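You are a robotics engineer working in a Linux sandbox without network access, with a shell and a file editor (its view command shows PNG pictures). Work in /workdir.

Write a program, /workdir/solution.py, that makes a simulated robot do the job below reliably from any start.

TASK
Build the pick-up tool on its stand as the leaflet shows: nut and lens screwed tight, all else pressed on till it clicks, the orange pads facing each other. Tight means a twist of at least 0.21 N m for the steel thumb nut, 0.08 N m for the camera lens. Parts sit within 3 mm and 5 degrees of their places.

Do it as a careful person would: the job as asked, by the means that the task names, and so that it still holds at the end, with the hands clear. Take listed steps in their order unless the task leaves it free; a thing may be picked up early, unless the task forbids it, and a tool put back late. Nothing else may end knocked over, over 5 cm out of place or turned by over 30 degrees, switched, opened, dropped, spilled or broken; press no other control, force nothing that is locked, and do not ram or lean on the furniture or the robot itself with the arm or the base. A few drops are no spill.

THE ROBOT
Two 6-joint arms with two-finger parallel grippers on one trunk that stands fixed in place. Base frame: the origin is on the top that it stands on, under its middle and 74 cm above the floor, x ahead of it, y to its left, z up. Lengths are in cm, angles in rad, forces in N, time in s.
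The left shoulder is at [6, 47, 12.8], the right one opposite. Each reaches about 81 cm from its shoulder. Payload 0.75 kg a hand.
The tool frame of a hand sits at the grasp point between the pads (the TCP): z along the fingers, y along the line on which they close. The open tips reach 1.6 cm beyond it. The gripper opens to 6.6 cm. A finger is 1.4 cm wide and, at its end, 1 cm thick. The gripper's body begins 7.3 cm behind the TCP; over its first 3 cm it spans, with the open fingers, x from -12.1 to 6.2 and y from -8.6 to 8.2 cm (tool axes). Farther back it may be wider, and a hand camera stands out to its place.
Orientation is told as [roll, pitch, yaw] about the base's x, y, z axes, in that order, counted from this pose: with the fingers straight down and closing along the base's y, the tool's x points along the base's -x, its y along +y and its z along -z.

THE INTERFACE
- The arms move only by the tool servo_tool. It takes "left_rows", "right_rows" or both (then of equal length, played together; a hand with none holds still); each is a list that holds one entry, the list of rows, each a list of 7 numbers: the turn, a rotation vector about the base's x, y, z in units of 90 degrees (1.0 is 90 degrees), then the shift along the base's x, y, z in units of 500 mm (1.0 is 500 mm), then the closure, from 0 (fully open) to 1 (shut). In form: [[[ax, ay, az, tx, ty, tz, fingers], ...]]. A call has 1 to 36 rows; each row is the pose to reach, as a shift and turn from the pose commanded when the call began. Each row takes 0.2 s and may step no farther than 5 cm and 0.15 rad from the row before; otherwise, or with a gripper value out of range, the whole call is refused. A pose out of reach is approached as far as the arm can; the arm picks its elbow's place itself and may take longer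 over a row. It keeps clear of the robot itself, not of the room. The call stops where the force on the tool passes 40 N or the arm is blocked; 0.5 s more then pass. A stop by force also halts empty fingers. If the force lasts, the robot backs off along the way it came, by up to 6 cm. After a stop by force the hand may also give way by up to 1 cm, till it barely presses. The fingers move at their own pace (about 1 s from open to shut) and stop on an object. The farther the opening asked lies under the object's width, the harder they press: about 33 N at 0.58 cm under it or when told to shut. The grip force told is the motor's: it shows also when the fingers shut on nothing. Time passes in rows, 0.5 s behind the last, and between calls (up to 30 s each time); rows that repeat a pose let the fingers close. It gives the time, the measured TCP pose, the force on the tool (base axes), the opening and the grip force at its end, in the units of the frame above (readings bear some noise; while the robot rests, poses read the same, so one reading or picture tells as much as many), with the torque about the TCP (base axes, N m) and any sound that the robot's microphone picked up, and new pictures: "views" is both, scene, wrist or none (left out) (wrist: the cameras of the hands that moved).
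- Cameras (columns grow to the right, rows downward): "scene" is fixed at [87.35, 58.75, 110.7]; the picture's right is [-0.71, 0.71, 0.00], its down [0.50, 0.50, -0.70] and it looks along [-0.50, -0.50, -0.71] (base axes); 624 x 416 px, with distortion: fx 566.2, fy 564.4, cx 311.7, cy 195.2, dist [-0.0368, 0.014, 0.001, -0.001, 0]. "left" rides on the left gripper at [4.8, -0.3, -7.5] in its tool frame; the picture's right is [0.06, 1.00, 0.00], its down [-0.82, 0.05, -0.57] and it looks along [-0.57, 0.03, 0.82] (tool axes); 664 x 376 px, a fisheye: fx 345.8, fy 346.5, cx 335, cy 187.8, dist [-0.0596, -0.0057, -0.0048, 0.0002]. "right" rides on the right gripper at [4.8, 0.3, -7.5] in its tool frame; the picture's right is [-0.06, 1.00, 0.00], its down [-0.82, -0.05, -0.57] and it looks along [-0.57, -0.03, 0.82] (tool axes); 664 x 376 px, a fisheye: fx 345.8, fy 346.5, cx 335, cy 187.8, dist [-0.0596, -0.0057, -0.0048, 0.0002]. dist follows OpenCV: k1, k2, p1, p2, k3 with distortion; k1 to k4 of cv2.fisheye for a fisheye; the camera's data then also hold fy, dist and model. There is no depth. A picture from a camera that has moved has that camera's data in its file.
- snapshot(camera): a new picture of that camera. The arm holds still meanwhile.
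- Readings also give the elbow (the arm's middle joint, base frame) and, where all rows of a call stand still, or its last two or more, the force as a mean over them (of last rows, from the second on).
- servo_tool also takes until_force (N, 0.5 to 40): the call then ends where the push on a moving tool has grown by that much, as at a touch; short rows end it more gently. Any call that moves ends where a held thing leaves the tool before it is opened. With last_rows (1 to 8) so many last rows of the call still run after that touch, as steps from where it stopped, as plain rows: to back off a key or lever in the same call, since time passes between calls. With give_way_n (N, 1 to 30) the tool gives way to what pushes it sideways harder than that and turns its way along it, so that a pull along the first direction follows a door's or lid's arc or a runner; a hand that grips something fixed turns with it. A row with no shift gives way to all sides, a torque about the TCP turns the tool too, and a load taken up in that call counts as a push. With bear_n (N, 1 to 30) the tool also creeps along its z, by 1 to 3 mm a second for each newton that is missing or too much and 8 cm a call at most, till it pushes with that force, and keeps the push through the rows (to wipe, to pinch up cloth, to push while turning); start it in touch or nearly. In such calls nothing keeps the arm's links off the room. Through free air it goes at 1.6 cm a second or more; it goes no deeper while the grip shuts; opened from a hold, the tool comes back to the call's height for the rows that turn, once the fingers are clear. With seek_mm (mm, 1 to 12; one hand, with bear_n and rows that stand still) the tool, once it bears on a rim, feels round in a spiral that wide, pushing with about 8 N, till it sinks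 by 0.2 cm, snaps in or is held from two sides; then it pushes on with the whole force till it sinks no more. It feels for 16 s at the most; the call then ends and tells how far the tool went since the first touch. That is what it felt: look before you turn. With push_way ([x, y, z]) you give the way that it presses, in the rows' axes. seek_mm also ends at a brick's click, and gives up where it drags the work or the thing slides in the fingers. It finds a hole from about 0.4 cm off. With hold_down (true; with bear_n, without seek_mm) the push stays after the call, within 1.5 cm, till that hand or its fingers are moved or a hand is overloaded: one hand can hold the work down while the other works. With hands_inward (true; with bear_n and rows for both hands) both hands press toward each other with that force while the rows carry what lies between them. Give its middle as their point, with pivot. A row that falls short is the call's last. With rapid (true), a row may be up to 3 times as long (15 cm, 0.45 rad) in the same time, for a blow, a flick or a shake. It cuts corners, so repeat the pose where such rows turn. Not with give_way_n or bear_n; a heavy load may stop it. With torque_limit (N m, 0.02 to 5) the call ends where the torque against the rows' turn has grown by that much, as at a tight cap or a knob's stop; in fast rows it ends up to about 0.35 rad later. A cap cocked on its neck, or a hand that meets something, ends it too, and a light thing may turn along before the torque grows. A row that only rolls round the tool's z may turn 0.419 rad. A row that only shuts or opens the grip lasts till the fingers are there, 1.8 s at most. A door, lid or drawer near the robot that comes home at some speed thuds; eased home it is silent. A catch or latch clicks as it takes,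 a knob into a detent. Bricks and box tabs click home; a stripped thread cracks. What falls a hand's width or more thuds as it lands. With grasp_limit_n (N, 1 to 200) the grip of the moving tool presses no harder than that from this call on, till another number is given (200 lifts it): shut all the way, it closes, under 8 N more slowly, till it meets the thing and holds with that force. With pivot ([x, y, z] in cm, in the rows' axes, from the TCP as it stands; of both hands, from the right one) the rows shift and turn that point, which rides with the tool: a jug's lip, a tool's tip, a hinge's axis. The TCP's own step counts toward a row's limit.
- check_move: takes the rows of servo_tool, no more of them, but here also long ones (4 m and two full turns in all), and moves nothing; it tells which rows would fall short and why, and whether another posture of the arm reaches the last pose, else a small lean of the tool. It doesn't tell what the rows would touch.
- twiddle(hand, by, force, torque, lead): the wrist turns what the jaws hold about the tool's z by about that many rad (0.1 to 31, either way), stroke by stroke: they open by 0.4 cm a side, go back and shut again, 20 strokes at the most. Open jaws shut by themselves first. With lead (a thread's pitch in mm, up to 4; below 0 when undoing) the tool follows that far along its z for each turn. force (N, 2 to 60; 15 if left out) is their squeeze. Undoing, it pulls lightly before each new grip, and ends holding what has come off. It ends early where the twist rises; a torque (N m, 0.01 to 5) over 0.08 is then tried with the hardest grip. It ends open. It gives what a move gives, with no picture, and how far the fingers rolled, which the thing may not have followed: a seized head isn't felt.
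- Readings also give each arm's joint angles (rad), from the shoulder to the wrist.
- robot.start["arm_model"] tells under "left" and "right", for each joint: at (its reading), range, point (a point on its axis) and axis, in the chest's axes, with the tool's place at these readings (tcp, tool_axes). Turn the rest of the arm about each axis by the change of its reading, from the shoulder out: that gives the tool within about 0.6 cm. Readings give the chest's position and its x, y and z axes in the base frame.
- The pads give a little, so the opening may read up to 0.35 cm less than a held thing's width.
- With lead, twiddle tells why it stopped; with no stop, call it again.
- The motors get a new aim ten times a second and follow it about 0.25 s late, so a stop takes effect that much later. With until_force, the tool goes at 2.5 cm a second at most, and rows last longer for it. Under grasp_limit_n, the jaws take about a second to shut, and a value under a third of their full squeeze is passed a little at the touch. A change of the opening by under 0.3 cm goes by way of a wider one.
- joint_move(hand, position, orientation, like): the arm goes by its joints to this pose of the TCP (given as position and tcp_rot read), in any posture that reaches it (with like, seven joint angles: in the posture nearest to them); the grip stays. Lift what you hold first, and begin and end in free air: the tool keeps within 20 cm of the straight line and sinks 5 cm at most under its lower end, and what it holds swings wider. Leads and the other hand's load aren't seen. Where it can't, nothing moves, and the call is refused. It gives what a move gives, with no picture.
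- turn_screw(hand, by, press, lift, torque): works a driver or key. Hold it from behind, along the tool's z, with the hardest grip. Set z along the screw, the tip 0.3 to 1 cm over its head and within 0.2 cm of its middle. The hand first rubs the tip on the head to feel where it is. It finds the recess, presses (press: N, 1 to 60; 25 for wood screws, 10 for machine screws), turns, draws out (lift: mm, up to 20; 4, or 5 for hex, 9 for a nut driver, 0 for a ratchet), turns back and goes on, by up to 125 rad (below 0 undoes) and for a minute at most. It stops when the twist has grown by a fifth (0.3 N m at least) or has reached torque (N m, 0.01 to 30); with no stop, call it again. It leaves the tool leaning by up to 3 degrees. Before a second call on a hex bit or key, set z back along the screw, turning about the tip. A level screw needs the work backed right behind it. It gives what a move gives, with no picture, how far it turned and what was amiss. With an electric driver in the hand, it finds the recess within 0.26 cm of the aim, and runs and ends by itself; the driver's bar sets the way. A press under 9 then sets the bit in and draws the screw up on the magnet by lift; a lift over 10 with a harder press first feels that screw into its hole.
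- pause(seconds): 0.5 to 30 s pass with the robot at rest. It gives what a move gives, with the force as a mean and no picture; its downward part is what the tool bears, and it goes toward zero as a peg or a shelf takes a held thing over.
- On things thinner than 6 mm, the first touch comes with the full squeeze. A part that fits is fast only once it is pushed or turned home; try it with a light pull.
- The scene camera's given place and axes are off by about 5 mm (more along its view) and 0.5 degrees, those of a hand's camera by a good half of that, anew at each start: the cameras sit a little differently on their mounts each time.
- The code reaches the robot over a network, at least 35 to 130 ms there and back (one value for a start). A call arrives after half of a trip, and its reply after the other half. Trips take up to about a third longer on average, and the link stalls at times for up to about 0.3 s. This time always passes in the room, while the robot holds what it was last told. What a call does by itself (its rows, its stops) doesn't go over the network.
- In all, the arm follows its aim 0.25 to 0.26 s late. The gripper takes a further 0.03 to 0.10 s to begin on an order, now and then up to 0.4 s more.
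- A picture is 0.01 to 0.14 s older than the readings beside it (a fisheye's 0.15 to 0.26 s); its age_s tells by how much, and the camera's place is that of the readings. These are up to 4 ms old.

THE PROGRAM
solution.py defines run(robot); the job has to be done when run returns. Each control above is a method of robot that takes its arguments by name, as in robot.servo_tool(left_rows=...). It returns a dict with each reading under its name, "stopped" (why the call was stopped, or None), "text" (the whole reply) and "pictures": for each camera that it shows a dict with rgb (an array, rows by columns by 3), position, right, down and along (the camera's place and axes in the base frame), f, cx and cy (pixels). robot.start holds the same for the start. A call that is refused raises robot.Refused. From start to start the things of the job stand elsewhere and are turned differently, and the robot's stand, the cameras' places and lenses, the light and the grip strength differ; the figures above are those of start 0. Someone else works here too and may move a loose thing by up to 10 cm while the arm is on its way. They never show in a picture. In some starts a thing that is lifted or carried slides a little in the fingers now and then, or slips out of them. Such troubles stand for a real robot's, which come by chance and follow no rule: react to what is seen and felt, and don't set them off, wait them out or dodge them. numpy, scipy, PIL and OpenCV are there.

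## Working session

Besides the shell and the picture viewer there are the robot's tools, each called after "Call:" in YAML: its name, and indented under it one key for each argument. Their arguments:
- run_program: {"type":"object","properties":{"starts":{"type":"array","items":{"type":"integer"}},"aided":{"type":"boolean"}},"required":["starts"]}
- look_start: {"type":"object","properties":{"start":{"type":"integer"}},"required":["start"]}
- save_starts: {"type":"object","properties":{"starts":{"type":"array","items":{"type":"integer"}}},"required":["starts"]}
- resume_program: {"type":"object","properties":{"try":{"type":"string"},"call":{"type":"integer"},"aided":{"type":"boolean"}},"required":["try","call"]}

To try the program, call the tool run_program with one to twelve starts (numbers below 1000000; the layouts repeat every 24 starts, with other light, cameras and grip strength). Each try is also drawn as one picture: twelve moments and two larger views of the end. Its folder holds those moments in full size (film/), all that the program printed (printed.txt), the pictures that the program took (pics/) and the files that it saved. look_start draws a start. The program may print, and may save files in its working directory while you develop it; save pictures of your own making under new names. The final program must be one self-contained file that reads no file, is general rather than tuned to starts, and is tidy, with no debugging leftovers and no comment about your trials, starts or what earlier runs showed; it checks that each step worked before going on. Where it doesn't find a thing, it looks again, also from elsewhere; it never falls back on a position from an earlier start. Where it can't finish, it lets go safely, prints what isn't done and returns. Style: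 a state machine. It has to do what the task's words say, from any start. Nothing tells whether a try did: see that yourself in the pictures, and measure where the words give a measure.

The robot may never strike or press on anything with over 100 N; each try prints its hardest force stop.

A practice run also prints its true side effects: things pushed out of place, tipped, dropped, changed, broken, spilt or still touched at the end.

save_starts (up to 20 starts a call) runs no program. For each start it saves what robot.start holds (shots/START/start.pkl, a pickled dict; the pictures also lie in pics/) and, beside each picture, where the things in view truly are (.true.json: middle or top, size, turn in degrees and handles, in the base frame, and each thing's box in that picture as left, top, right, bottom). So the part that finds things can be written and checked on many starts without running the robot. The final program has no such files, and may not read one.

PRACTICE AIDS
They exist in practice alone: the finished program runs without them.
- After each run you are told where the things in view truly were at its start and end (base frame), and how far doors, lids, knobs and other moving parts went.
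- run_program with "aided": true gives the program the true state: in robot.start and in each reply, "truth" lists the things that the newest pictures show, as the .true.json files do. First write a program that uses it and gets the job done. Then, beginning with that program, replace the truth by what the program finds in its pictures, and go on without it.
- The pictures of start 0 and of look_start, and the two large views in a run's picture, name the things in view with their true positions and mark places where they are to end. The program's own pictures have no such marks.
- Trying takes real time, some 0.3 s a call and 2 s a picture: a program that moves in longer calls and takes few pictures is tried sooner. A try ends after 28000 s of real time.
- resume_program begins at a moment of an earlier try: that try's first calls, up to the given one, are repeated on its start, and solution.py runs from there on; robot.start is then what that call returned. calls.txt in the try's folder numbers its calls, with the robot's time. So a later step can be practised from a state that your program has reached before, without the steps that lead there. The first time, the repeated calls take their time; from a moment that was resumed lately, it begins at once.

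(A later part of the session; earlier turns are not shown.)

Call:
run_program:
  starts: [264,265,266,267,268,269,270,271,272,273,274,275]

```text
start 264: the program ran to its end; ended at 1429 s after 1018 calls; force stops 0; side effects: none; picture: runs/057_start264/film.png
truly, at the start (base frame, cm): adapter plate middle [30.9, -27.9, 1.2], turned 90.0 degrees; steel thumb nut middle [14.1, -26.6, 1.0], turned 6.0 degrees; red air coupling middle [-3.2, 17.2, 1.3], turned -99.0 degrees; blue air coupling middle [36.2, 1.8, 1.3], turned 97.0 degrees; black camera middle [9.1, -5.8, 2.5], turned -27.0 degrees; camera lens middle [21.7, -17.2, 1.8], turned 10.0 degrees; ring light middle [5.6, -30.5, 0.8], turned -20.0 degrees; white diffuser middle [12.5, 7.7, 0.6], turned -93.0 degrees; gripper body middle [5.9, 21.1, 2.0], turned 51.0 degrees; vacuum block middle [21.9, 16.2, 3.1], turned -149.0 degrees; gripper finger middle [36.6, -2.0, 2.2], turned -12.0 degrees; suction cup middle [9.9, 29.3, 1.0], turned 104.0 degrees; gripper finger middle [13.4, -0.3, 2.2], turned 26.0 degrees; suction cup middle [33.1, 13.3, 1.0], turned -17.0 degrees; finger rest middle [20.8, 26.0, 0.7], turned 90.0 degrees
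truly, at the end (base frame, cm): adapter plate middle [22.4, 1.0, 5.5], turned 90.0 degrees; steel thumb nut middle [22.3, 1.0, 7.6], turned -167.0 degrees; red air coupling middle [26.2, -1.6, 6.4], turned 77.0 degrees; blue air coupling middle [26.2, 1.8, 6.4], turned -55.0 degrees; black camera middle [22.4, -5.6, 7.6], turned 180.0 degrees; camera lens middle [22.4, -5.6, 11.3], turned 117.0 degrees; ring light middle [22.3, -5.5, 12.3], turned -88.0 degrees; white diffuser middle [22.3, -5.5, 13.0], turned 104.0 degrees; gripper body middle [24.2, 7.2, 7.1], turned 90.0 degrees; vacuum block middle [19.1, 7.3, 8.2], turned 90.0 degrees; gripper finger middle [24.2, 8.7, 11.3], turned -90.0 degrees; suction cup middle [19.1, 8.9, 11.5], turned 133.0 degrees; gripper finger middle [24.2, 5.8, 11.3], turned 89.0 degrees; suction cup middle [19.1, 5.7, 11.5], turned -135.0 degrees; finger rest middle [20.8, 26.0, 0.7], turned 90.0 degrees
Trouble: the hand did not get down to the ring light.
The tool is built.

start 265: the program ran to its end; ended at 1395 s after 927 calls; force stops 0; side effects: none; picture: runs/057_start265/film.png
truly, at the start (base frame, cm): adapter plate middle [8.8, 24.7, 1.2], turned 53.0 degrees; steel thumb nut middle [38.9, 17.3, 1.0], turned 53.0 degrees; red air coupling middle [32.8, -28.6, 1.3], turned 5.0 degrees; blue air coupling middle [35.9, -23.1, 1.3], turned -66.0 degrees; black camera middle [23.3, 21.0, 2.5], turned -15.0 degrees; camera lens middle [23.6, -7.0, 1.8], turned -105.0 degrees; ring light middle [31.8, 16.2, 0.8], turned -81.0 degrees; white diffuser middle [19.4, -21.4, 0.6], turned -179.0 degrees; gripper body middle [2.2, -18.4, 2.0], turned 135.0 degrees; vacuum block middle [26.3, -52.9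, 3.1], turned 68.0 degrees; gripper finger middle [23.6, -34.2, 2.2], turned 68.0 degrees; suction cup middle [27.1, -24.3, 1.0], turned -48.0 degrees; gripper finger middle [9.6, -20.8, 2.2], turned 43.0 degrees; suction cup middle [31.0, -16.8, 1.0], turned 68.0 degrees; finger rest middle [14.2, -31.0, 0.7], turned -90.0 degrees; leaflet middle [51.5, -9.2, 13.3], turned -94.0 degrees
truly, at the end (base frame, cm): adapter plate middle [12.8, -6.1, 5.5], turned -90.0 degrees; steel thumb nut middle [12.7, -6.0, 7.6], turned 17.0 degrees; red air coupling middle [9.0, -3.5, 6.4], turned -175.0 degrees; blue air coupling middle [9.0, -6.9, 6.4], turned 114.0 degrees; black camera middle [12.7, 0.5, 7.6], turned 180.0 degrees; camera lens middle [12.7, 0.5, 11.3], turned -136.0 degrees; ring light middle [12.7, 0.5, 12.4], turned 52.0 degrees; white diffuser middle [12.7, 0.5, 13.0], turned -120.0 degrees; gripper body middle [11.0, -12.3, 7.1], turned 90.0 degrees; vacuum block middle [16.1, -12.2, 8.2], turned 90.0 degrees; gripper finger middle [11.0, -13.7, 11.3], turned 90.0 degrees; suction cup middle [16.1, -10.6, 11.5], turned 58.0 degrees; gripper finger middle [11.0, -10.8, 11.3], turned -91.0 degrees; suction cup middle [16.1, -13.8, 11.5], turned -52.0 degrees; finger rest middle [14.2, -31.0, 0.7], turned -90.0 degrees; leaflet middle [51.5, -9.2, 13.3], turned -94.0 degrees
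Trouble: the gripper body is not where it was.
Trouble: the camera slipped out of the left hand.
The tool is built.

start 266: the program ran to its end; ended at 1335 s after 962 calls; force stops 0; side effects: none; picture: runs/057_start266/film.png
truly, at the start (base frame, cm): adapter plate middle [4.2, 18.1, 1.2], turned -98.0 degrees; steel thumb nut middle [34.8, -1.5, 1.0], turned 118.0 degrees; red air coupling middle [36.9, -11.4, 1.3], turned 116.0 degrees; blue air coupling middle [27.9, 16.1, 1.3], turned 130.0 degrees; black camera middle [41.3, 19.1, 2.5], turned -55.0 degrees; camera lens middle [27.8, 5.3, 1.8], turned -47.0 degrees; ring light middle [16.6, 23.7, 0.8], turned -102.0 degrees; white diffuser middle [19.2, 13.9, 0.6], turned -22.0 degrees; gripper body middle [1.0, -15.8, 2.0], turned 166.0 degrees; vacuum block middle [24.9, -1.9, 3.1], turned 93.0 degrees; gripper finger middle [25.2, -39.0, 2.2], turned 92.0 degrees; suction cup middle [9.3, -34.0, 1.0], turned -90.0 degrees; gripper finger middle [12.2, -22.7, 2.2], turned -109.0 degrees; suction cup middle [36.0, -40.1, 1.0], turned 149.0 degrees; leaflet middle [50.8, -7.9, 13.3], turned -88.0 degrees; finger rest middle [14.2, -31.0, 0.7], turned -90.0 degrees
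truly, at the end (base frame, cm): adapter plate middle [12.8, -5.9, 5.5], turned -90.0 degrees; steel thumb nut middle [12.7, -6.0, 7.6], turned -60.0 degrees; red air coupling middle [9.0, -3.3, 6.4], turned -65.0 degrees; blue air coupling middle [8.9, -6.7, 6.5], turned 82.0 degrees; black camera middle [12.8, 0.7, 7.6], turned 180.0 degrees; camera lens middle [12.8, 0.7, 11.3], turned 42.0 degrees; ring light middle [12.8, 0.7, 12.4], turned -135.0 degrees; white diffuser middle [12.8, 0.7, 13.0], turned -7.0 degrees; gripper body middle [10.9, -12.1, 7.1], turned -91.0 degrees; vacuum block middle [16.0, -12.1, 8.2], turned 90.0 degrees; gripper finger middle [10.9, -13.6, 11.3], turned 89.0 degrees; suction cup middle [16.0, -13.7, 11.5], turned 15.0 degrees; gripper finger middle [11.0, -10.7, 11.3], turned -91.0 degrees; suction cup middle [16.1, -10.5, 11.5], turned 104.0 degrees; finger rest middle [14.2, -31.0, 0.7], turned -90.0 degrees; leaflet middle [50.8, -7.9, 13.3], turned -88.0 degrees
Trouble: the diffuser is not where it was.
The tool is built.

start 267: the program ran to its end; ended at 1433 s after 1048 calls; force stops 0; side effects: none; picture: runs/057_start267/film.png
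truly, at the start (base frame, cm): adapter plate middle [6.2, 23.6, 1.2], turned 68.0 degrees; steel thumb nut middle [20.3, -0.4, 1.0], turned -3.0 degrees; red air coupling middle [34.3, 5.3, 1.3], turned -73.0 degrees; blue air coupling middle [19.4, 9.7, 1.3], turned -164.0 degrees; black camera middle [43.3, 18.3, 2.5], turned 78.0 degrees; camera lens middle [26.9, -3.4, 1.8], turned -145.0 degrees; ring light middle [23.7, 21.7, 0.8], turned -25.0 degrees; white diffuser middle [24.0, 35.8, 0.6], turned -18.0 degrees; gripper body middle [19.7, -41.9, 2.0], turned -137.0 degrees; vacuum block middle [25.0, 4.4, 3.1], turned 162.0 degrees; gripper finger middle [13.6, -36.5, 0.6], turned 17.0 degrees; suction cup middle [23.0, -17.5, 1.0], turned 101.0 degrees; gripper finger middle [32.8, -5.7, 2.2], turned -134.0 degrees; suction cup middle [9.6, -22.6, 1.0], turned 159.0 degrees; finger rest middle [14.7, -28.7, 0.7], turned -86.0 degrees
truly, at the end (base frame, cm): adapter plate middle [12.8, -6.1, 5.5], turned -90.0 degrees; steel thumb nut middle [12.7, -6.0, 7.6], turned -14.0 degrees; red air coupling middle [8.9, -3.5, 6.4], turned 3.0 degrees; blue air coupling middle [9.0, -6.9, 6.4], turned -161.0 degrees; black camera middle [12.7, 0.5, 7.6], turned -90.0 degrees; camera lens middle [12.7, 0.5, 11.3], turned -172.0 degrees; ring light middle [12.7, 0.5, 12.4], turned -24.0 degrees; white diffuser middle [12.7, 0.5, 13.0], turned -24.0 degrees; gripper body middle [11.0, -12.3, 7.1], turned -90.0 degrees; vacuum block middle [16.1, -12.2, 8.2], turned 90.0 degrees; gripper finger middle [11.0, -13.7, 11.3], turned 90.0 degrees; suction cup middle [16.1, -10.6, 11.5], turned -31.0 degrees; gripper finger middle [11.0, -10.8, 11.3], turned -90.0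 degrees; suction cup middle [16.1, -13.8, 11.5], turned -19.0 degrees; finger rest middle [14.7, -28.7, 0.7], turned -86.0 degrees; leaflet middle [50.3, -7.6, 13.3], turned -93.0 degrees
Trouble: the lens has shifted too far in the hand.
The tool is built.

start 268: the program ran to its end; ended at 1186 s after 870 calls; force stops 0; side effects: none; picture: runs/057_start268/film.png
truly, at the start (base frame, cm): adapter plate middle [6.1, 30.1, 1.2], turned -84.0 degrees; steel thumb nut middle [9.1, 9.0, 1.0], turned 170.0 degrees; red air coupling middle [33.6, 6.4, 1.3], turned -66.0 degrees; blue air coupling middle [4.8, 10.0, 1.3], turned 150.0 degrees; black camera middle [20.1, 30.1, 2.5], turned -83.0 degrees; camera lens middle [24.3, -3.7, 1.8], turned -122.0 degrees; ring light middle [27.6, 19.8, 0.8], turned 68.0 degrees; white diffuser middle [34.6, -14.6, 0.6], turned 7.0 degrees; gripper body middle [26.4, -17.2, 2.0], turned 67.0 degrees; vacuum block middle [22.8, 6.1, 3.1], turned 129.0 degrees; gripper finger middle [4.2, -32.0, 2.2], turned 63.0 degrees; suction cup middle [26.2, -33.1, 1.0], turned 150.0 degrees; gripper finger middle [20.4, -41.6, 2.2], turned 149.0 degrees; suction cup middle [8.0, -21.1, 1.0], turned 150.0 degrees; leaflet middle [51.5, -11.3, 13.3], turned -87.0 degrees; finger rest middle [14.2, -31.0, 0.7], turned -90.0 degrees
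truly, at the end (base frame, cm): adapter plate middle [12.8, -6.0, 5.5], turned -90.0 degrees; steel thumb nut middle [12.7, -6.0, 7.6], turned 114.0 degrees; red air coupling middle [9.0, -3.4, 6.4], turned 26.0 degrees; blue air coupling middle [9.0, -6.8, 6.4], turned 106.0 degrees; black camera middle [12.7, 0.6, 7.6], turned 89.0 degrees; camera lens middle [12.7, 0.6, 11.3], turned -125.0 degrees; ring light middle [12.7, 0.6, 12.3], turned 57.0 degrees; white diffuser middle [12.7, 0.6, 13.0], turned -175.0 degrees; gripper body middle [11.0, -12.2, 7.1], turned 90.0 degrees; vacuum block middle [16.1, -12.2, 8.2], turned 90.0 degrees; gripper finger middle [11.0, -13.7, 11.3], turned 90.0 degrees; suction cup middle [16.1, -10.6, 11.5], turned -135.0 degrees; gripper finger middle [11.0, -10.8, 11.3], turned -90.0 degrees; suction cup middle [16.1, -13.8, 11.5], turned 105.0 degrees; finger rest middle [14.2, -31.0, 0.7], turned -90.0 degrees; leaflet middle [51.5, -11.3, 13.3], turned -87.0 degrees
Trouble: the plate is not where it was.
The tool is built.

start 269: the program ran to its end; ended at 1360 s after 955 calls; force stops 0; side effects: none; picture: runs/057_start269/film.png
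truly, at the start (base frame, cm): adapter plate middle [6.9, 15.6, 1.2], turned 2.0 degrees; steel thumb nut middle [9.5, -19.3, 1.0], turned -167.0 degrees; red air coupling middle [19.9, 26.8, 1.3], turned -140.0 degrees; blue air coupling middle [21.8, -42.9, 1.3], turned 158.0 degrees; black camera middle [15.3, 33.9, 2.5], turned -39.0 degrees; camera lens middle [38.4, 16.8, 1.8], turned 96.0 degrees; ring light middle [22.2, 13.1, 0.8], turned -166.0 degrees; white diffuser middle [29.2, 3.2, 0.6], turned 68.0 degrees; gripper body middle [20.7, -23.7, 2.0], turned 116.0 degrees; vacuum block middle [32.1, -27.9, 3.1], turned -115.0 degrees; gripper finger middle [3.9, -12.8, 2.2], turned 15.0 degrees; suction cup middle [24.9, -9.3, 1.0], turned 155.0 degrees; gripper finger middle [19.2, 5.8, 2.2], turned 31.0 degrees; suction cup middle [24.9, -15.1, 1.0], turned -114.0 degrees; finger rest middle [14.2, -31.0, 0.7], turned -90.0 degrees; leaflet middle [49.4, -14.3, 13.3], turned -93.0 degrees
truly, at the end (base frame, cm): adapter plate middle [12.8, -5.9, 5.5], turned -90.0 degrees; steel thumb nut middle [12.7, -6.0, 7.6], turned -69.0 degrees; red air coupling middle [9.0, -3.3, 6.4], turned -169.0 degrees; blue air coupling middle [9.0, -6.8, 6.4], turned 143.0 degrees; black camera middle [12.7, 0.7, 7.6], turned 0.0 degrees; camera lens middle [12.7, 0.7, 11.3], turned 170.0 degrees; ring light middle [12.7, 0.7, 12.3], turned -106.0 degrees; white diffuser middle [12.7, 0.7, 13.0], turned 82.0 degrees; gripper body middle [11.0, -12.1, 7.1], turned -90.0 degrees; vacuum block middle [16.1, -12.1, 8.2], turned -90.0 degrees; gripper finger middle [11.0, -10.7, 11.3], turned -90.0 degrees; suction cup middle [16.1, -10.5, 11.5], turned -161.0 degrees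; gripper finger middle [11.0, -13.6, 11.3], turned 90.0 degrees; suction cup middle [16.1, -13.7, 11.5], turned 110.0 degrees; finger rest middle [14.2, -31.0, 0.7], turned -90.0 degrees; leaflet middle [49.4, -14.3, 13.3], turned -93.0 degrees
Trouble: the hand did not get down to the nut.
Trouble: the hand did not get down to the nut.
The tool is built.

start 270: the program ran to its end; ended at 1606 s after 1239 calls; force stops 0; side effects: none; picture: runs/057_start270/film.png
truly, at the start (base frame, cm): adapter plate middle [12.8, 29.0, 1.2], turned -33.0 degrees; steel thumb nut middle [34.7, -10.1, 1.0], turned 41.0 degrees; red air coupling middle [24.8, 2.3, 1.3], turned -74.0 degrees; blue air coupling middle [37.0, -23.4, 1.3], turned 81.0 degrees; black camera middle [12.6, 15.3, 2.5], turned -117.0 degrees; camera lens middle [25.1, 10.0, 1.8], turned 123.0 degrees; ring light middle [35.8, 11.2, 0.8], turned 115.0 degrees; white diffuser middle [40.4, 34.5, 0.6], turned -8.0 degrees; gripper body middle [3.3, -16.3, 2.0], turned -44.0 degrees; vacuum block middle [25.7, -6.5, 3.1], turned 96.0 degrees; gripper finger middle [16.2, -13.6, 2.2], turned 88.0 degrees; suction cup middle [10.2, -35.1, 1.0], turned 176.0 degrees; gripper finger middle [20.0, -42.7, 2.2], turned -91.0 degrees; suction cup middle [25.5, -29.4, 1.0], turned 163.0 degrees; leaflet middle [51.5, 4.6, 13.3], turned -90.0 degrees; finger rest middle [14.2, -26.0, 0.7], turned -90.0 degrees
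truly, at the end (base frame, cm): adapter plate middle [12.8, -1.0, 5.5], turned -90.0 degrees; steel thumb nut middle [12.7, -1.0, 7.6], turned 78.0 degrees; red air coupling middle [9.0, 1.6, 6.4], turned -104.0 degrees; blue air coupling middle [9.0, -1.8, 6.4], turned -83.0 degrees; black camera middle [12.7, 5.6, 7.6], turned -91.0 degrees; camera lens middle [12.7, 5.6, 11.3], turned 107.0 degrees; ring light middle [12.7, 5.6, 12.4], turned -104.0 degrees; white diffuser middle [12.7, 5.6, 13.1], turned -141.0 degrees; gripper body middle [11.0, -7.2, 7.1], turned 91.0 degrees; vacuum block middle [16.1, -7.2, 8.2], turned 91.0 degrees; gripper finger middle [11.0, -8.7, 11.3], turned 90.0 degrees; suction cup middle [16.1, -8.8, 11.5], turned -58.0 degrees; gripper finger middle [11.0, -5.8, 11.3], turned -90.0 degrees; suction cup middle [16.1, -5.6, 11.5], turned 179.0 degrees; finger rest middle [14.3, -26.3, 0.7], turned -90.0 degrees; leaflet middle [51.5, 4.6, 13.3], turned -90.0 degrees
Trouble: the finger does not go in.
Trouble: the finger does not go in.
Trouble: no hand can get at the finger.
Trouble: the diffuser is not where it was.
The tool is built.

start 271: the program ran to its end; ended at 1356 s after 922 calls; force stops 0; side effects: none; picture: runs/057_start271/film.png
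truly, at the start (base frame, cm): adapter plate middle [5.8, 18.6, 1.2], turned -74.0 degrees; steel thumb nut middle [29.0, -3.4, 1.0], turned 24.0 degrees; red air coupling middle [34.5, -11.6, 1.3], turned 107.0 degrees; blue air coupling middle [7.9, -35.0, 1.3], turned 56.0 degrees; black camera middle [17.8, 22.7, 2.5], turned 120.0 degrees; camera lens middle [29.5, 29.4, 1.8], turned -58.0 degrees; ring light middle [32.1, 20.8, 0.8], turned 113.0 degrees; white diffuser middle [22.5, 8.9, 0.6], turned -116.0 degrees; gripper body middle [36.7, -35.0, 2.0], turned -120.0 degrees; vacuum block middle [27.5, -13.2, 3.1], turned 117.0 degrees; gripper finger middle [24.5, -5.2, 2.2], turned -140.0 degrees; suction cup middle [0.1, -11.7, 1.0], turned -93.0 degrees; gripper finger middle [38.3, -27.6, 2.2], turned -127.0 degrees; suction cup middle [28.7, -24.1, 1.0], turned -44.0 degrees; leaflet middle [51.9, -11.3, 13.3], turned -90.0 degrees; finger rest middle [14.2, -31.0, 0.7], turned -90.0 degrees
truly, at the end (base frame, cm): adapter plate middle [12.8, -6.1, 5.5], turned -90.0 degrees; steel thumb nut middle [12.7, -6.0, 7.6], turned -32.0 degrees; red air coupling middle [8.9, -3.5, 6.4], turned -27.0 degrees; blue air coupling middle [9.0, -6.9, 6.4], turned -19.0 degrees; black camera middle [12.7, 0.5, 7.6], turned -90.0 degrees; camera lens middle [12.7, 0.5, 11.3], turned -134.0 degrees; ring light middle [12.7, 0.5, 12.4], turned 93.0 degrees; white diffuser middle [12.8, 0.6, 13.1], turned -160.0 degrees; gripper body middle [11.0, -12.3, 7.1], turned 90.0 degrees; vacuum block middle [16.1, -12.2, 8.2], turned -90.0 degrees; gripper finger middle [11.0, -10.8, 11.3], turned -90.0 degrees; suction cup middle [16.1, -10.6, 11.5], turned 135.0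 degrees; gripper finger middle [11.0, -13.7, 11.3], turned 90.0 degrees; suction cup middle [16.1, -13.8, 11.5], turned 32.0 degrees; finger rest middle [14.2, -31.0, 0.7], turned -90.0 degrees; leaflet middle [51.9, -11.3, 13.3], turned -90.0 degrees
Trouble: the hand did not get down to the blue coupling.
The tool is built.

start 272: the program ran to its end; ended at 1621 s after 1156 calls; force stops 0; side effects: none; picture: runs/057_start272/film.png
truly, at the start (base frame, cm): adapter plate middle [5.3, 22.7, 1.2], turned -89.0 degrees; steel thumb nut middle [22.4, 26.2, 1.0], turned -25.0 degrees; red air coupling middle [36.9, -20.9, 1.3], turned 45.0 degrees; blue air coupling middle [18.2, -19.6, 1.3], turned -91.0 degrees; black camera middle [24.8, 4.8, 2.5], turned 176.0 degrees; camera lens middle [25.0, -5.8, 1.8], turned -71.0 degrees; ring light middle [20.6, 15.3, 0.8], turned -97.0 degrees; white diffuser middle [33.0, 27.2, 0.6], turned 137.0 degrees; gripper body middle [-1.2, -18.8, 2.0], turned 155.0 degrees; vacuum block middle [35.9, -1.3, 3.1], turned -48.0 degrees; gripper finger middle [32.6, -32.3, 2.2], turned -179.0 degrees; suction cup middle [30.6, -3.9, 1.0], turned -81.0 degrees; gripper finger middle [28.7, -24.1, 0.7], turned 92.0 degrees; suction cup middle [33.0, -12.0, 1.0], turned -48.0 degrees; leaflet middle [52.5, 0.9, 13.3], turned -88.0 degrees; finger rest middle [22.3, -28.6, 0.7], turned -108.0 degrees
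truly, at the end (base frame, cm): adapter plate middle [12.8, -6.0, 5.5], turned -90.0 degrees; steel thumb nut middle [12.7, -6.0, 7.6], turned 41.0 degrees; red air coupling middle [9.0, -3.4, 6.5], turned -120.0 degrees; blue air coupling middle [9.0, -6.8, 6.4], turned -47.0 degrees; black camera middle [12.8, 0.6, 7.6], turned 1.0 degrees; camera lens middle [12.8, 0.6, 11.3], turned -98.0 degrees; ring light middle [12.8, 0.6, 12.3], turned 70.0 degrees; white diffuser middle [12.8, 0.6, 13.0], turned 87.0 degrees; gripper body middle [11.0, -12.2, 7.1], turned -90.0 degrees; vacuum block middle [16.1, -12.2, 8.2], turned -90.0 degrees; gripper finger middle [11.0, -13.7, 11.3], turned 90.0 degrees; suction cup middle [16.1, -10.6, 11.5], turned -20.0 degrees; gripper finger middle [11.0, -10.8, 11.3], turned -91.0 degrees; suction cup middle [16.1, -13.8, 11.5], turned -34.0 degrees; finger rest middle [22.3, -28.6, 0.7], turned -108.0 degrees
Trouble: the ring light slipped out of the left hand.
Trouble: the ring light slipped out of the left hand.
The tool is built.

start 273: the program ran to its end; ended at 1391 s after 1088 calls; force stops 0; side effects: none; picture: runs/057_start273/film.png
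truly, at the start (base frame, cm): adapter plate middle [4.8, 24.6, 1.2], turned -94.0 degrees; steel thumb nut middle [30.1, 0.1, 1.0], turned -54.0 degrees; red air coupling middle [11.3, -22.2, 1.3], turned -84.0 degrees; blue air coupling middle [34.1, -5.2, 1.3], turned 2.0 degrees; black camera middle [22.1, 32.2, 2.5], turned -96.0 degrees; camera lens middle [18.0, 23.8, 1.8], turned 103.0 degrees; ring light middle [33.6, 18.6, 0.8], turned 42.0 degrees; white diffuser middle [22.0, 4.8, 0.6], turned 103.0 degrees; gripper body middle [30.4, -13.5, 2.0], turned 149.0 degrees; vacuum block middle [31.1, -27.5, 3.1], turned -63.0 degrees; gripper finger middle [7.6, -22.3, 2.2], turned -41.0 degrees; suction cup middle [23.1, -9.6, 1.0], turned -59.0 degrees; gripper finger middle [18.6, -22.4, 2.2], turned -86.0 degrees; suction cup middle [7.6, -36.2, 1.0], turned -94.0 degrees; leaflet middle [50.8, -6.5, 13.3], turned -85.0 degrees; finger rest middle [14.2, -31.0, 0.7], turned -90.0 degrees
truly, at the end (base frame, cm): adapter plate middle [12.8, -6.1, 5.5], turned -90.0 degrees; steel thumb nut middle [12.7, -6.0, 7.6], turned -150.0 degrees; red air coupling middle [9.0, -3.5, 6.4], turned 78.0 degrees; blue air coupling middle [9.0, -6.9, 6.4], turned -163.0 degrees; black camera middle [12.7, 0.5, 7.6], turned 0.0 degrees; camera lens middle [12.7, 0.5, 11.3], turned 180.0 degrees; ring light middle [12.7, 0.5, 12.3], turned -154.0 degrees; white diffuser middle [12.7, 0.5, 13.0], turned 85.0 degrees; gripper body middle [11.0, -12.3, 7.1], turned -90.0 degrees; vacuum block middle [16.1, -12.2, 8.2], turned 90.0 degrees; gripper finger middle [11.0, -10.8, 11.3], turned -90.0 degrees; suction cup middle [16.1, -10.6, 11.5], turned 171.0 degrees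; gripper finger middle [11.0, -13.7, 11.3], turned 90.0 degrees; suction cup middle [16.1, -13.8, 11.5], turned -154.0 degrees; finger rest middle [14.2, -31.0, 0.7], turned -90.0 degrees; leaflet middle [50.8, -6.5, 13.3], turned -85.0 degrees
Trouble: the cup is not where it was.
The tool is built.

start 274: the program ran to its end; ended at 1318 s after 943 calls; force stops 0; side effects: none; picture: runs/057_start274/film.png
truly, at the start (base frame, cm): adapter plate middle [5.8, 24.0, 1.2], turned -70.0 degrees; steel thumb nut middle [28.4, 21.1, 1.0], turned -168.0 degrees; red air coupling middle [35.6, 22.8, 1.3], turned 96.0 degrees; blue air coupling middle [20.6, 5.6, 1.3], turned -129.0 degrees; black camera middle [21.3, 25.8, 2.5], turned -128.0 degrees; camera lens middle [30.1, -11.1, 1.8], turned -76.0 degrees; ring light middle [22.8, -1.5, 0.8], turned -118.0 degrees; white diffuser middle [30.3, 11.7, 0.6], turned 128.0 degrees; gripper body middle [32.0, -4.2, 2.0], turned 16.0 degrees; vacuum block middle [23.3, -22.4, 3.1], turned -123.0 degrees; gripper finger middle [35.8, 0.3, 2.2], turned -77.0 degrees; suction cup middle [32.2, -17.4, 1.0], turned -174.0 degrees; gripper finger middle [16.6, -9.2, 2.2], turned 92.0 degrees; suction cup middle [-0.6, -29.0, 1.0], turned 176.0 degrees; leaflet middle [50.4, -2.6, 13.3], turned -90.0 degrees; finger rest middle [14.2, -21.0, 0.7], turned -90.0 degrees
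truly, at the end (base frame, cm): adapter plate middle [12.6, 4.1, 5.5], turned -90.0 degrees; steel thumb nut middle [12.7, 4.0, 7.6], turned 95.0 degrees; red air coupling middle [8.9, 6.7, 6.4], turned -80.0 degrees; blue air coupling middle [8.9, 3.3, 6.4], turned -114.0 degrees; black camera middle [12.7, 10.7, 7.6], turned 180.0 degrees; camera lens middle [12.7, 10.7, 11.3], turned 176.0 degrees; ring light middle [12.7, 10.7, 12.4], turned -132.0 degrees; white diffuser middle [12.7, 10.7, 13.1], turned 144.0 degrees; gripper body middle [10.8, -2.1, 7.1], turned -90.0 degrees; vacuum block middle [15.9, -2.1, 8.2], turned -90.0 degrees; gripper finger middle [10.8, -0.7, 11.3], turned -91.0 degrees; suction cup middle [15.9, -0.5, 11.5], turned -52.0 degrees; gripper finger middle [10.8, -3.6, 11.3], turned 89.0 degrees; suction cup middle [15.9, -3.7, 11.5], turned -166.0 degrees; finger rest middle [14.2, -21.0, 0.7], turned -90.0 degrees
The tool is built.

start 275: the program ran to its end; ended at 1282 s after 820 calls; force stops 0; side effects: none; picture: runs/057_start275/film.png
truly, at the start (base frame, cm): adapter plate middle [17.0, -15.2, 1.2], turned -35.0 degrees; steel thumb nut middle [-0.2, -33.1, 1.0], turned 174.0 degrees; red air coupling middle [11.4, 22.0, 1.3], turned 172.0 degrees; blue air coupling middle [29.1, 16.4, 1.3], turned -55.0 degrees; black camera middle [35.0, -29.2, 2.5], turned -49.0 degrees; camera lens middle [12.1, 1.4, 1.8], turned -179.0 degrees; ring light middle [20.9, -30.6, 0.8], turned 0.0 degrees; white diffuser middle [1.5, -20.2, 0.6], turned 177.0 degrees; gripper body middle [28.5, 37.9, 2.0], turned 103.0 degrees; vacuum block middle [16.0, 13.5, 3.1], turned 169.0 degrees; gripper finger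 middle [15.4, 26.7, 2.2], turned 36.0 degrees; suction cup middle [35.5, 26.6, 1.0], turned -85.0 degrees; gripper finger middle [6.7, 11.3, 2.2], turned -33.0 degrees; suction cup middle [34.0, 16.3, 1.0], turned 96.0 degrees; finger rest middle [20.8, 26.0, 0.7], turned 90.0 degrees
truly, at the end (base frame, cm): adapter plate middle [22.2, 1.0, 5.5], turned 90.0 degrees; steel thumb nut middle [22.3, 1.0, 7.6], turned 25.0 degrees; red air coupling middle [26.1, -1.6, 6.4], turned 111.0 degrees; blue air coupling middle [26.0, 1.8, 6.4], turned -147.0 degrees; black camera middle [22.3, -5.6, 7.6], turned -90.0 degrees; camera lens middle [22.3, -5.6, 11.3], turned -112.0 degrees; ring light middle [22.3, -5.6, 12.3], turned -133.0 degrees; white diffuser middle [22.3, -5.6, 13.0], turned -16.0 degrees; gripper body middle [24.0, 7.2, 7.1], turned -90.0 degrees; vacuum block middle [18.9, 7.1, 8.2], turned 90.0 degrees; gripper finger middle [24.0, 8.6, 11.3], turned -91.0 degrees; suction cup middle [18.9, 5.5, 11.5], turned 168.0 degrees; gripper finger middle [24.0, 5.7, 11.3], turned 90.0 degrees; suction cup middle [18.9, 8.7, 11.5], turned -75.0 degrees; finger rest middle [20.8, 26.0, 0.7], turned 90.0 degrees
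Trouble: the gripper body is not where it was.
The tool is built.
```

```bash
cd /workdir; ls runs/057_start270; cmp solution.py dev/sol_057.py && echo same; for s in 264 270 272; do echo == $s; grep -n -i "twiddle" runs/057_start$s/calls.txt | cut -c1-260; done; grep -n "0.21\|0.08\|TIGHT\|twiddle" solution.py | head -30
```

```text
calls.txt
film
film.png
pics
printed.txt
solution.py
same
== 264
== 270
== 272
393:        keep = shape.cast(eye, unit(points - eye))[0] > distance - 0.08
627:    WOBBLE = np.array([0.06, 0.08, 0.08, 0.15, 0.15, 0.2]) * DEG
991:    good, margin = (HELD_FIT, 0.02 if thing.knocked else 0.08) if thing.holder else (GOOD_FIT, 0.04)
1048:SHORTFALL = {"finger": 0.08, "ring light": 0.05}
1057:THREADS = {"nut": Thread(0.6, 0.1, 18, 0.08, 200, (0.26, 0.24, 0.22)), "lens": Thread(0.3, 0.1, 7, 0.05, 14, (0.11, 0.1, 0.09))}
1278:            steady = min(-a @ along, b @ along) > 0.08 * (a @ down[[k, 2]])
1646:        return self.scan(shot, thing).weigh(thing.shape, thing.at, resting_doubt(thing.at, 0.5, 1, 0.08, 0.08))[0]
2266:State = Enum("State", "SURVEY SEARCH CHOOSE PICK SET_DOWN BRING INSERT CHECK PRESS TIGHTEN RESEAT RECOVER PARK END")
2422:        if self.badly_held(HELD_FIT - 0.08):
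2450:            return State.TIGHTEN if part.kind in THREADS else State.PRESS
```

View /workdir/runs/057_start270/film.png

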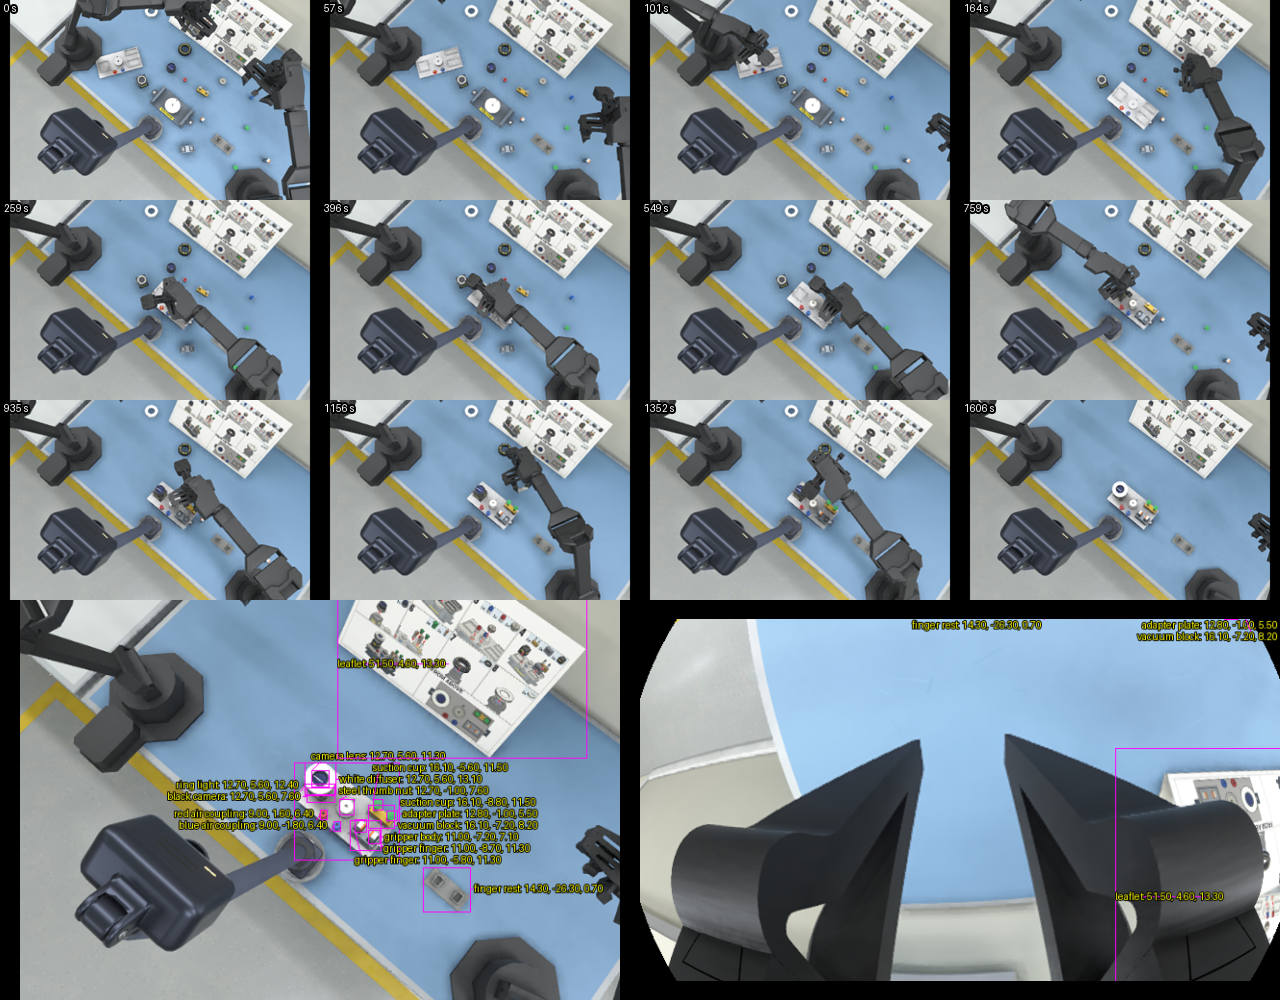

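```bash
cd /workdir; head -5 runs/057_start264/calls.txt | cut -c1-300; grep -n -i "torque" runs/057_start264/calls.txt | cut -c1-260 | tail -30; sed -n 1040,1062p solution.py; grep -n "def tighten" -A60 solution.py | head -150
```

```text
1 0.4 s check_move
2 2.8 s servo_tool
3 2.9 s check_move
4 5.8 s servo_tool
5 6.6 s servo_tool
    "finger": Handling(2.2, QUARTERS, [0.0], 0.8, 0.3, 0.1),
    "ring light": Handling(0.25, ROUND, ROUND, 1.5, 1.2, 4.0),
    "diffuser": Handling(0.25, ROUND, ROUND, 0.7, 0.55, 4.0),
}
HANDLES = {"plate": Shape(disc("alu", 3.8, 0, 2.4))}
LYING_GRIPS = {"finger": 3.55, "blue coupling": 1.8, "red coupling": 1.8, "cup": 1.4, "gripper body": 3.0, "camera": 3.2}

# How far short of its aim, as the hand's camera looks, a part tends to come down.
SHORTFALL = {"finger": 0.08, "ring light": 0.05}

# A part that wedges when it goes on askew would tear its counterpart out if it were pulled back. It may sit so
# many times more askew than others, and is then pressed straight.
WEDGING = {"ring light": 2.3}

# How far above its seat a screwed part's thread starts, and its pitch; the squeeze and the twist for running
# it down; the squeeze and the twists to try for in tightening it.
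Thread = namedtuple("Thread", "start pitch squeeze snug hard tight")
THREADS = {"nut": Thread(0.6, 0.1, 18, 0.08, 200, (0.26, 0.24, 0.22)), "lens": Thread(0.3, 0.1, 7, 0.05, 14, (0.11, 0.1, 0.09))}


def downward(x, y, z, yaw, lean=0.0):
    """A tool pose with the camera looking along the yaw; a positive lean swings the fingers back toward it."""
    return pose((x, y, z), turn(Z * yaw) @ turn(Y * lean) @ DOWN)
2463:    def tighten(self):
2464-        self.cell.screw(self.plan.arm, self.plan.part, self.plan.seat)
2465-        self.tight = True
2466-        return State.CHECK
2467-
2468-    def likely_loose(self):
2469-        """The parts that may have come unclipped, each with a squeeze to try; the lowest under the last part is likeliest."""
2470-        clipped = [part for part in self.mounted if clicks(part.kind)]
2471-        stack = [part for part in self.touched if part in clipped]
2472-        beside = sorted((part for part in clipped if part not in stack), key=lambda part: gap(part, self.touched[-1]))
2473-        return ([(part, squeeze) for part in stack[:1] for squeeze in (6, 9, 14)] + [(part, 9) for part in stack[1:]]
2474-                + [(part, HARD) for part in stack[:1] if part.kind == "camera"] + [(part, 9) for part in beside[:3]])
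2475-
2476-    def reseat(self):
2477-        """Tries the next suspect; where that unclips something more, the part and its lowest base become suspects."""
2478-        part, squeeze = self.suspects.pop(0)
2479-        self.reseats += 1
2480-        planner = Planner(self.cell, part)
2481-        overhung = any(other.kind == "ring light" and part in other.stack()[:-1] for other in self.mounted)
2482-        plan = planner.ducking() if overhung else planner.gripping()
2483-        if plan:
2484-            pops = plan.arm.pops
2485-            self.cell.failed.append((plan.arm, part.at @ plan.grip))  # stays noted if there is trouble
2486-            clicked = self.cell.reseat(plan, HARD if part.kind in STIFF else squeeze)
2487-            self.cell.failed.pop()
2488-            self.suspects = [suspect for suspect in self.suspects if not (clicked and suspect[0] is part)]
2489-            if plan.arm.pops > pops:
2490-                self.suspects[:0] = [(part, 14), (part.stack()[2], 6), (part.stack()[2], 9)][clicked:]
2491-        return State.CHOOSE
2492-
2493-    def recover(self):
2494-        cell, plan = self.cell, self.plan
2495-        unclipped = self.unclipped()
2496-        for arm in cell.arms:
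2497-            cell.back_off(arm)
2498-        if plan and plan.arm.held:
2499-            if self.unclipped() > max(unclipped, 0) and plan.seat.base and plan.seat.base.kind == "plate":
2500-                plan.arm.snaps += 1  # it came off with a pop, so it had clicked unheard
2501-            self.tries += 1
2502-            if self.tries >= self.MOST_TRIES or self.troubles >= self.MOST_TROUBLES or self.badly_held(HELD_FIT):
2503-                self.plan = plan._replace(seat=self.home)
2504-                cell.failed.append((plan.arm, self.home.at() @ plan.grip))
2505-            return State.BRING if self.plan.seat.base else State.SET_DOWN
2506-        if self.troubles >= self.MOST_TROUBLES:
2507-            return State.PARK
2508-        if plan and plan.part in cell.things:
2509-            if plan.part.base:
2510-                return State.CHECK
2511-            cell.failed.append((plan.arm, plan.part.at @ plan.grip))
2512-            self.lose(plan.part)
2513-        return State.SEARCH if self.surveyed else State.SURVEY
2514-
2515-    def park(self):
2516-        for arm in self.cell.arms:
2517-            self.cell.park(arm)
2518-        return State.END
2519-
2520-
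2521-def run(robot):
2522-    Job(robot).run()
```

```bash
cd /workdir; sed -n 2255,2522p solution.py
```

```text
    Step("gripper body", "plate", flat(6.2, -1.8, 0.8)),
    Step("camera", "plate", flat(-6.6, 0, 0.8)),
    Step("lens", "camera", flat(0, 0, 4.45)),
    Step("cup", "vacuum block", flat(-1.6, 0, 5.45)),
    Step("cup", "vacuum block", flat(1.6, 0, 5.45)),
    Step("finger", "gripper body", flat(-1.6, 0, 4.05)),
    Step("finger", "gripper body", flat(1.6, 0, 4.05, np.pi)),
    Step("ring light", "lens", flat(0, 0, 2.05)),
    Step("diffuser", "ring light", flat(0, 0, 0.9)),
]

State = Enum("State", "SURVEY SEARCH CHOOSE PICK SET_DOWN BRING INSERT CHECK PRESS TIGHTEN RESEAT RECOVER PARK END")


class Job:
    """Each state is a method that does its work and gives the next state; any trouble leads to RECOVER."""

    MOST_TROUBLES, MOST_TRIES, MOST_RESEATS = 16, 5, 14

    def __init__(self, robot):
        self.cell = Cell(robot)
        self.mounted, self.spots, self.touched, self.suspects = [], [], [], []
        self.plan = self.home = None
        self.troubles = self.moves = self.tries = self.pushes = self.snaps = self.reseats = self.unmended = 0
        self.surveyed = self.tight = False

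    def run(self, state=State.SURVEY):
        while state is not State.END:
            try:
                state = getattr(self, state.name.lower())()
            except Exception as trouble:  # a refused call or a failed reckoning is a trouble like any other
                print(f"Trouble: {trouble}.")
                self.troubles += 1
                state = State.RECOVER if self.troubles < self.MOST_TROUBLES + 4 else State.END
        left = [step.kind for step in STEPS[len(self.mounted):]]
        if left:
            print("Not mounted:", ", ".join(left))
        if self.unclipped() > 0:
            print("Not all the mounted parts are clicked in.")
        elif not left:
            print("The tool is built.")

    def unclipped(self):
        """How many of the mounted parts have come unclipped, by the sounds that were heard."""
        return sum(clicks(part.kind) for part in self.mounted) - sum(arm.snaps - arm.pops for arm in self.cell.arms)

    def is_fast(self):
        """Whether the part in work has been turned tight or has clicked, if it needs to."""
        kind = self.plan.part.kind
        return self.tight if kind in THREADS else not clicks(kind) or self.plan.arm.snaps > self.snaps

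    def badly_held(self, least):
        """Whether the part in the hand was seen with less than the least support, or has shifted too far in the jaws."""
        part = self.plan.part
        shift = self.plan.grip @ part.at
        return part.support < least or tilt_of(shift) > 16 * DEG or part.kind == "finger" and shift[2, 3] > 1.3

    def lose(self, part):
        """Gives up the belief on where a part is, so that it will be searched for."""
        if part in self.cell.things:
            self.cell.drop(part)
            self.spots.append(part.at[:3, 3] * (1, 1, 0))

    def survey(self):
        self.cell.survey()
        self.surveyed = True
        return State.SEARCH

    def search(self):
        self.plan, spots, self.spots = None, self.spots, []
        needed = [kind for step in STEPS[len(self.mounted):][:1] for kind in (step.kind, step.base)]
        self.cell.search(needed, spots)
        if needed and not (self.loose_parts() and self.cell.all_of(needed[1])):
            print("Not found:", ", ".join(self.cell.missing()))
            return State.PARK
        return State.CHOOSE

    def loose_parts(self):
        """The parts at hand for the next step."""
        return [part for part in self.cell.all_of(STEPS[len(self.mounted)].kind) if part not in self.mounted]

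    def seat(self, ahead=0):
        step = STEPS[len(self.mounted) + ahead]
        return Seat(self.cell.all_of(step.base)[0], step.place)

    def plan_for(self, part, ahead=0):
        return Planner(self.cell, part).mounting(self.seat(ahead), 5 + 8 * self.moves)

    def sequel_cost(self, plan):
        """The cost of mounting the other part of a pair after the one of this plan."""
        part = plan.part
        at, part.at = part.at, self.seat().at()
        sequel = self.plan_for(next(other for other in self.loose_parts() if other is not part), 1)
        part.at = at
        return sequel.cost if sequel else 99

    def as_built(self, count):
        """Stand-ins for the parts of the first steps, in the places that they are to have."""
        things = self.cell.all_of("stand")
        for step in STEPS[:count]:
            base = next(thing for thing in things if thing.kind == step.base)
            things.append(Thing(step.kind, base.at @ step.place, base))
        return things[1:]

    def rescue(self):
        """A plan to move a part from where the tool, as it grows, would keep the hands off it; if there is one."""
        cell = self.cell
        for kind, count in {step.kind: count for count, step in enumerate(STEPS) if count}.items():
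            for part in (part for part in cell.all_of(kind) if gap(part, cell.all_of("stand")[0]) < 6):
                later, planner = Planner(cell, part, cell.obstacles(more=self.as_built(count))).gripping(), Planner(cell, part)
                cost = later.cost if later else np.inf
                now = planner.gripping() if cost > 11 else None
                if now and now.cost < cost - 4 and (plan := planner.moving()):
                    return plan
        return None

    def clearing(self, part):
        """A plan to move the loose part that most keeps the hands off this one; if that would help."""
        cell = self.cell
        loose = [thing for thing in cell.things if thing.kind in HANDLING and thing not in (part, *self.mounted)]
        plan = loose and Planner(cell, part, cell.obstacles(*loose)).gripping()
        if not plan or Planner(cell, part).gripping():
            return None
        hand = apply(part.at @ plan.grip, hand_points(plan.width + 1.2))
        return Planner(cell, min(loose, key=lambda thing: Obstacles([thing], cell.surroundings).room(hand))).moving()

    def choose(self):
        self.plan = None
        if self.unclipped() > self.unmended:
            self.suspects = self.suspects if self.reseats else self.likely_loose()
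            if self.suspects and self.reseats < self.MOST_RESEATS:
                return State.RESEAT
        self.reseats, self.unmended = 0, max(self.unclipped(), 0)
        if len(self.mounted) == len(STEPS) or self.troubles >= self.MOST_TROUBLES:
            return State.PARK
        self.plan = self.rescue() if not self.mounted and self.moves < 4 else None
        if self.plan:
            return State.PICK
        parts = self.loose_parts()
        plans = list(filter(None, map(self.plan_for, parts))) or list(filter(None, [self.clearing(parts[0])]))
        if not plans:
            self.troubles += 3
            for part in parts:
                self.lose(part)
            raise Trouble(f"no hand can get at the {parts[0].kind}")
        self.plan = priced(plans, self.sequel_cost)[0] if len(plans) > 1 else plans[0]
        return State.PICK

    def pick(self):
        part, base = self.plan.part, self.plan.seat.base
        part.base, self.touched = None, (base.stack() if base else []) + [part]
        if part.kind == "plate" and base:
            self.cell.preview(self.plan)
        self.cell.grasp(self.plan, part.merit - 0.07 - 0.04 * min(self.troubles, 4))
        self.home, self.tries = Seat(None, part.at), 0
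        self.home = self.cell.lift(self.plan)
        return State.BRING if base else State.SET_DOWN

    def set_down(self):
        self.cell.set_down(self.plan.arm, self.plan.seat)
        self.lose(self.plan.part)
        self.troubles, self.moves = self.troubles + 1, self.moves + 1
        return State.SEARCH

    def bring(self):
        self.pushes, self.snaps, self.tight = 0, self.plan.arm.snaps, False
        self.cell.bring(self.plan.arm, self.plan.seat)
        if self.badly_held(HELD_FIT - 0.08):
            raise Trouble(f"the {self.plan.part.kind} has shifted too far in the hand")
        return State.INSERT

    def insert(self):
        """Each further try with the same grip aims a little to another side of the seat."""
        cell, arm, part, seat = self.cell, self.plan.arm, self.plan.part, self.plan.seat
        onward = -unit((inverse(seat.at()) @ arm.tool)[:3, 0] * (1, 1, 0)) * SHORTFALL.get(part.kind, 0)
        aside = turn(Z * 2.4 * self.troubles) @ X * 0.13 * (self.tries > 0)
        cell.insert(arm, seat, onward + aside)
        if part.kind in WEDGING and part.support > HELD_FIT:
            seat = Seat(seat.base, inverse(seat.base.at) @ arm.tool @ part.at)
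        cell.withdraw(arm, cell.let_go(arm, seat, resting_height(part.kind)))
        return State.CHECK

    def check(self):
        """A part that sits in its place is made fast if it is not yet; any other is taken up anew."""
        part, fast = self.plan.part, self.is_fast()
        limits = (0.3, 0.25, 1) if fast else (HANDLING[part.kind].inside + 0.1, GOOD_FIT, WEDGING.get(part.kind, 1))
        if fast:
            self.cell.rest_on(part, self.plan.seat)
        if not self.cell.sits(self.plan.arm, part, self.plan.seat, *limits) or not fast and self.pushes == 2:
            print(f"Trouble: the {part.kind} does not sit in its place.")
            self.troubles, part.base = self.troubles + 2, None
            if part.support < GOOD_FIT:
                self.lose(part)
            return State.SEARCH
        if not fast:
            return State.TIGHTEN if part.kind in THREADS else State.PRESS
        self.cell.rest_on(part, self.plan.seat)
        self.mounted.append(part)
        self.troubles, self.moves, self.cell.failed = 0, 0, []
        return State.SEARCH

    def press(self):
        """A part that is down on its seat and bears a second push without a sound has clicked unheard."""
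        self.pushes += 1
        if self.cell.push_home(self.plan.arm, self.plan.part, self.plan.seat) and self.pushes == 2 and not self.is_fast():
            self.plan.arm.snaps += 1
        return State.CHECK

    def tighten(self):
        self.cell.screw(self.plan.arm, self.plan.part, self.plan.seat)
        self.tight = True
        return State.CHECK

    def likely_loose(self):
        """The parts that may have come unclipped, each with a squeeze to try; the lowest under the last part is likeliest."""
        clipped = [part for part in self.mounted if clicks(part.kind)]
        stack = [part for part in self.touched if part in clipped]
        beside = sorted((part for part in clipped if part not in stack), key=lambda part: gap(part, self.touched[-1]))
        return ([(part, squeeze) for part in stack[:1] for squeeze in (6, 9, 14)] + [(part, 9) for part in stack[1:]]
                + [(part, HARD) for part in stack[:1] if part.kind == "camera"] + [(part, 9) for part in beside[:3]])

    def reseat(self):
        """Tries the next suspect; where that unclips something more, the part and its lowest base become suspects."""
        part, squeeze = self.suspects.pop(0)
        self.reseats += 1
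        planner = Planner(self.cell, part)
        overhung = any(other.kind == "ring light" and part in other.stack()[:-1] for other in self.mounted)
        plan = planner.ducking() if overhung else planner.gripping()
        if plan:
            pops = plan.arm.pops
            self.cell.failed.append((plan.arm, part.at @ plan.grip))  # stays noted if there is trouble
            clicked = self.cell.reseat(plan, HARD if part.kind in STIFF else squeeze)
            self.cell.failed.pop()
            self.suspects = [suspect for suspect in self.suspects if not (clicked and suspect[0] is part)]
            if plan.arm.pops > pops:
                self.suspects[:0] = [(part, 14), (part.stack()[2], 6), (part.stack()[2], 9)][clicked:]
        return State.CHOOSE

    def recover(self):
        cell, plan = self.cell, self.plan
        unclipped = self.unclipped()
        for arm in cell.arms:
            cell.back_off(arm)
        if plan and plan.arm.held:
            if self.unclipped() > max(unclipped, 0) and plan.seat.base and plan.seat.base.kind == "plate":
                plan.arm.snaps += 1  # it came off with a pop, so it had clicked unheard
            self.tries += 1
            if self.tries >= self.MOST_TRIES or self.troubles >= self.MOST_TROUBLES or self.badly_held(HELD_FIT):
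                self.plan = plan._replace(seat=self.home)
                cell.failed.append((plan.arm, self.home.at() @ plan.grip))
            return State.BRING if self.plan.seat.base else State.SET_DOWN
        if self.troubles >= self.MOST_TROUBLES:
            return State.PARK
        if plan and plan.part in cell.things:
            if plan.part.base:
                return State.CHECK
            cell.failed.append((plan.arm, plan.part.at @ plan.grip))
            self.lose(plan.part)
        return State.SEARCH if self.surveyed else State.SURVEY

    def park(self):
        for arm in self.cell.arms:
            self.cell.park(arm)
        return State.END


def run(robot):
    Job(robot).run()
```

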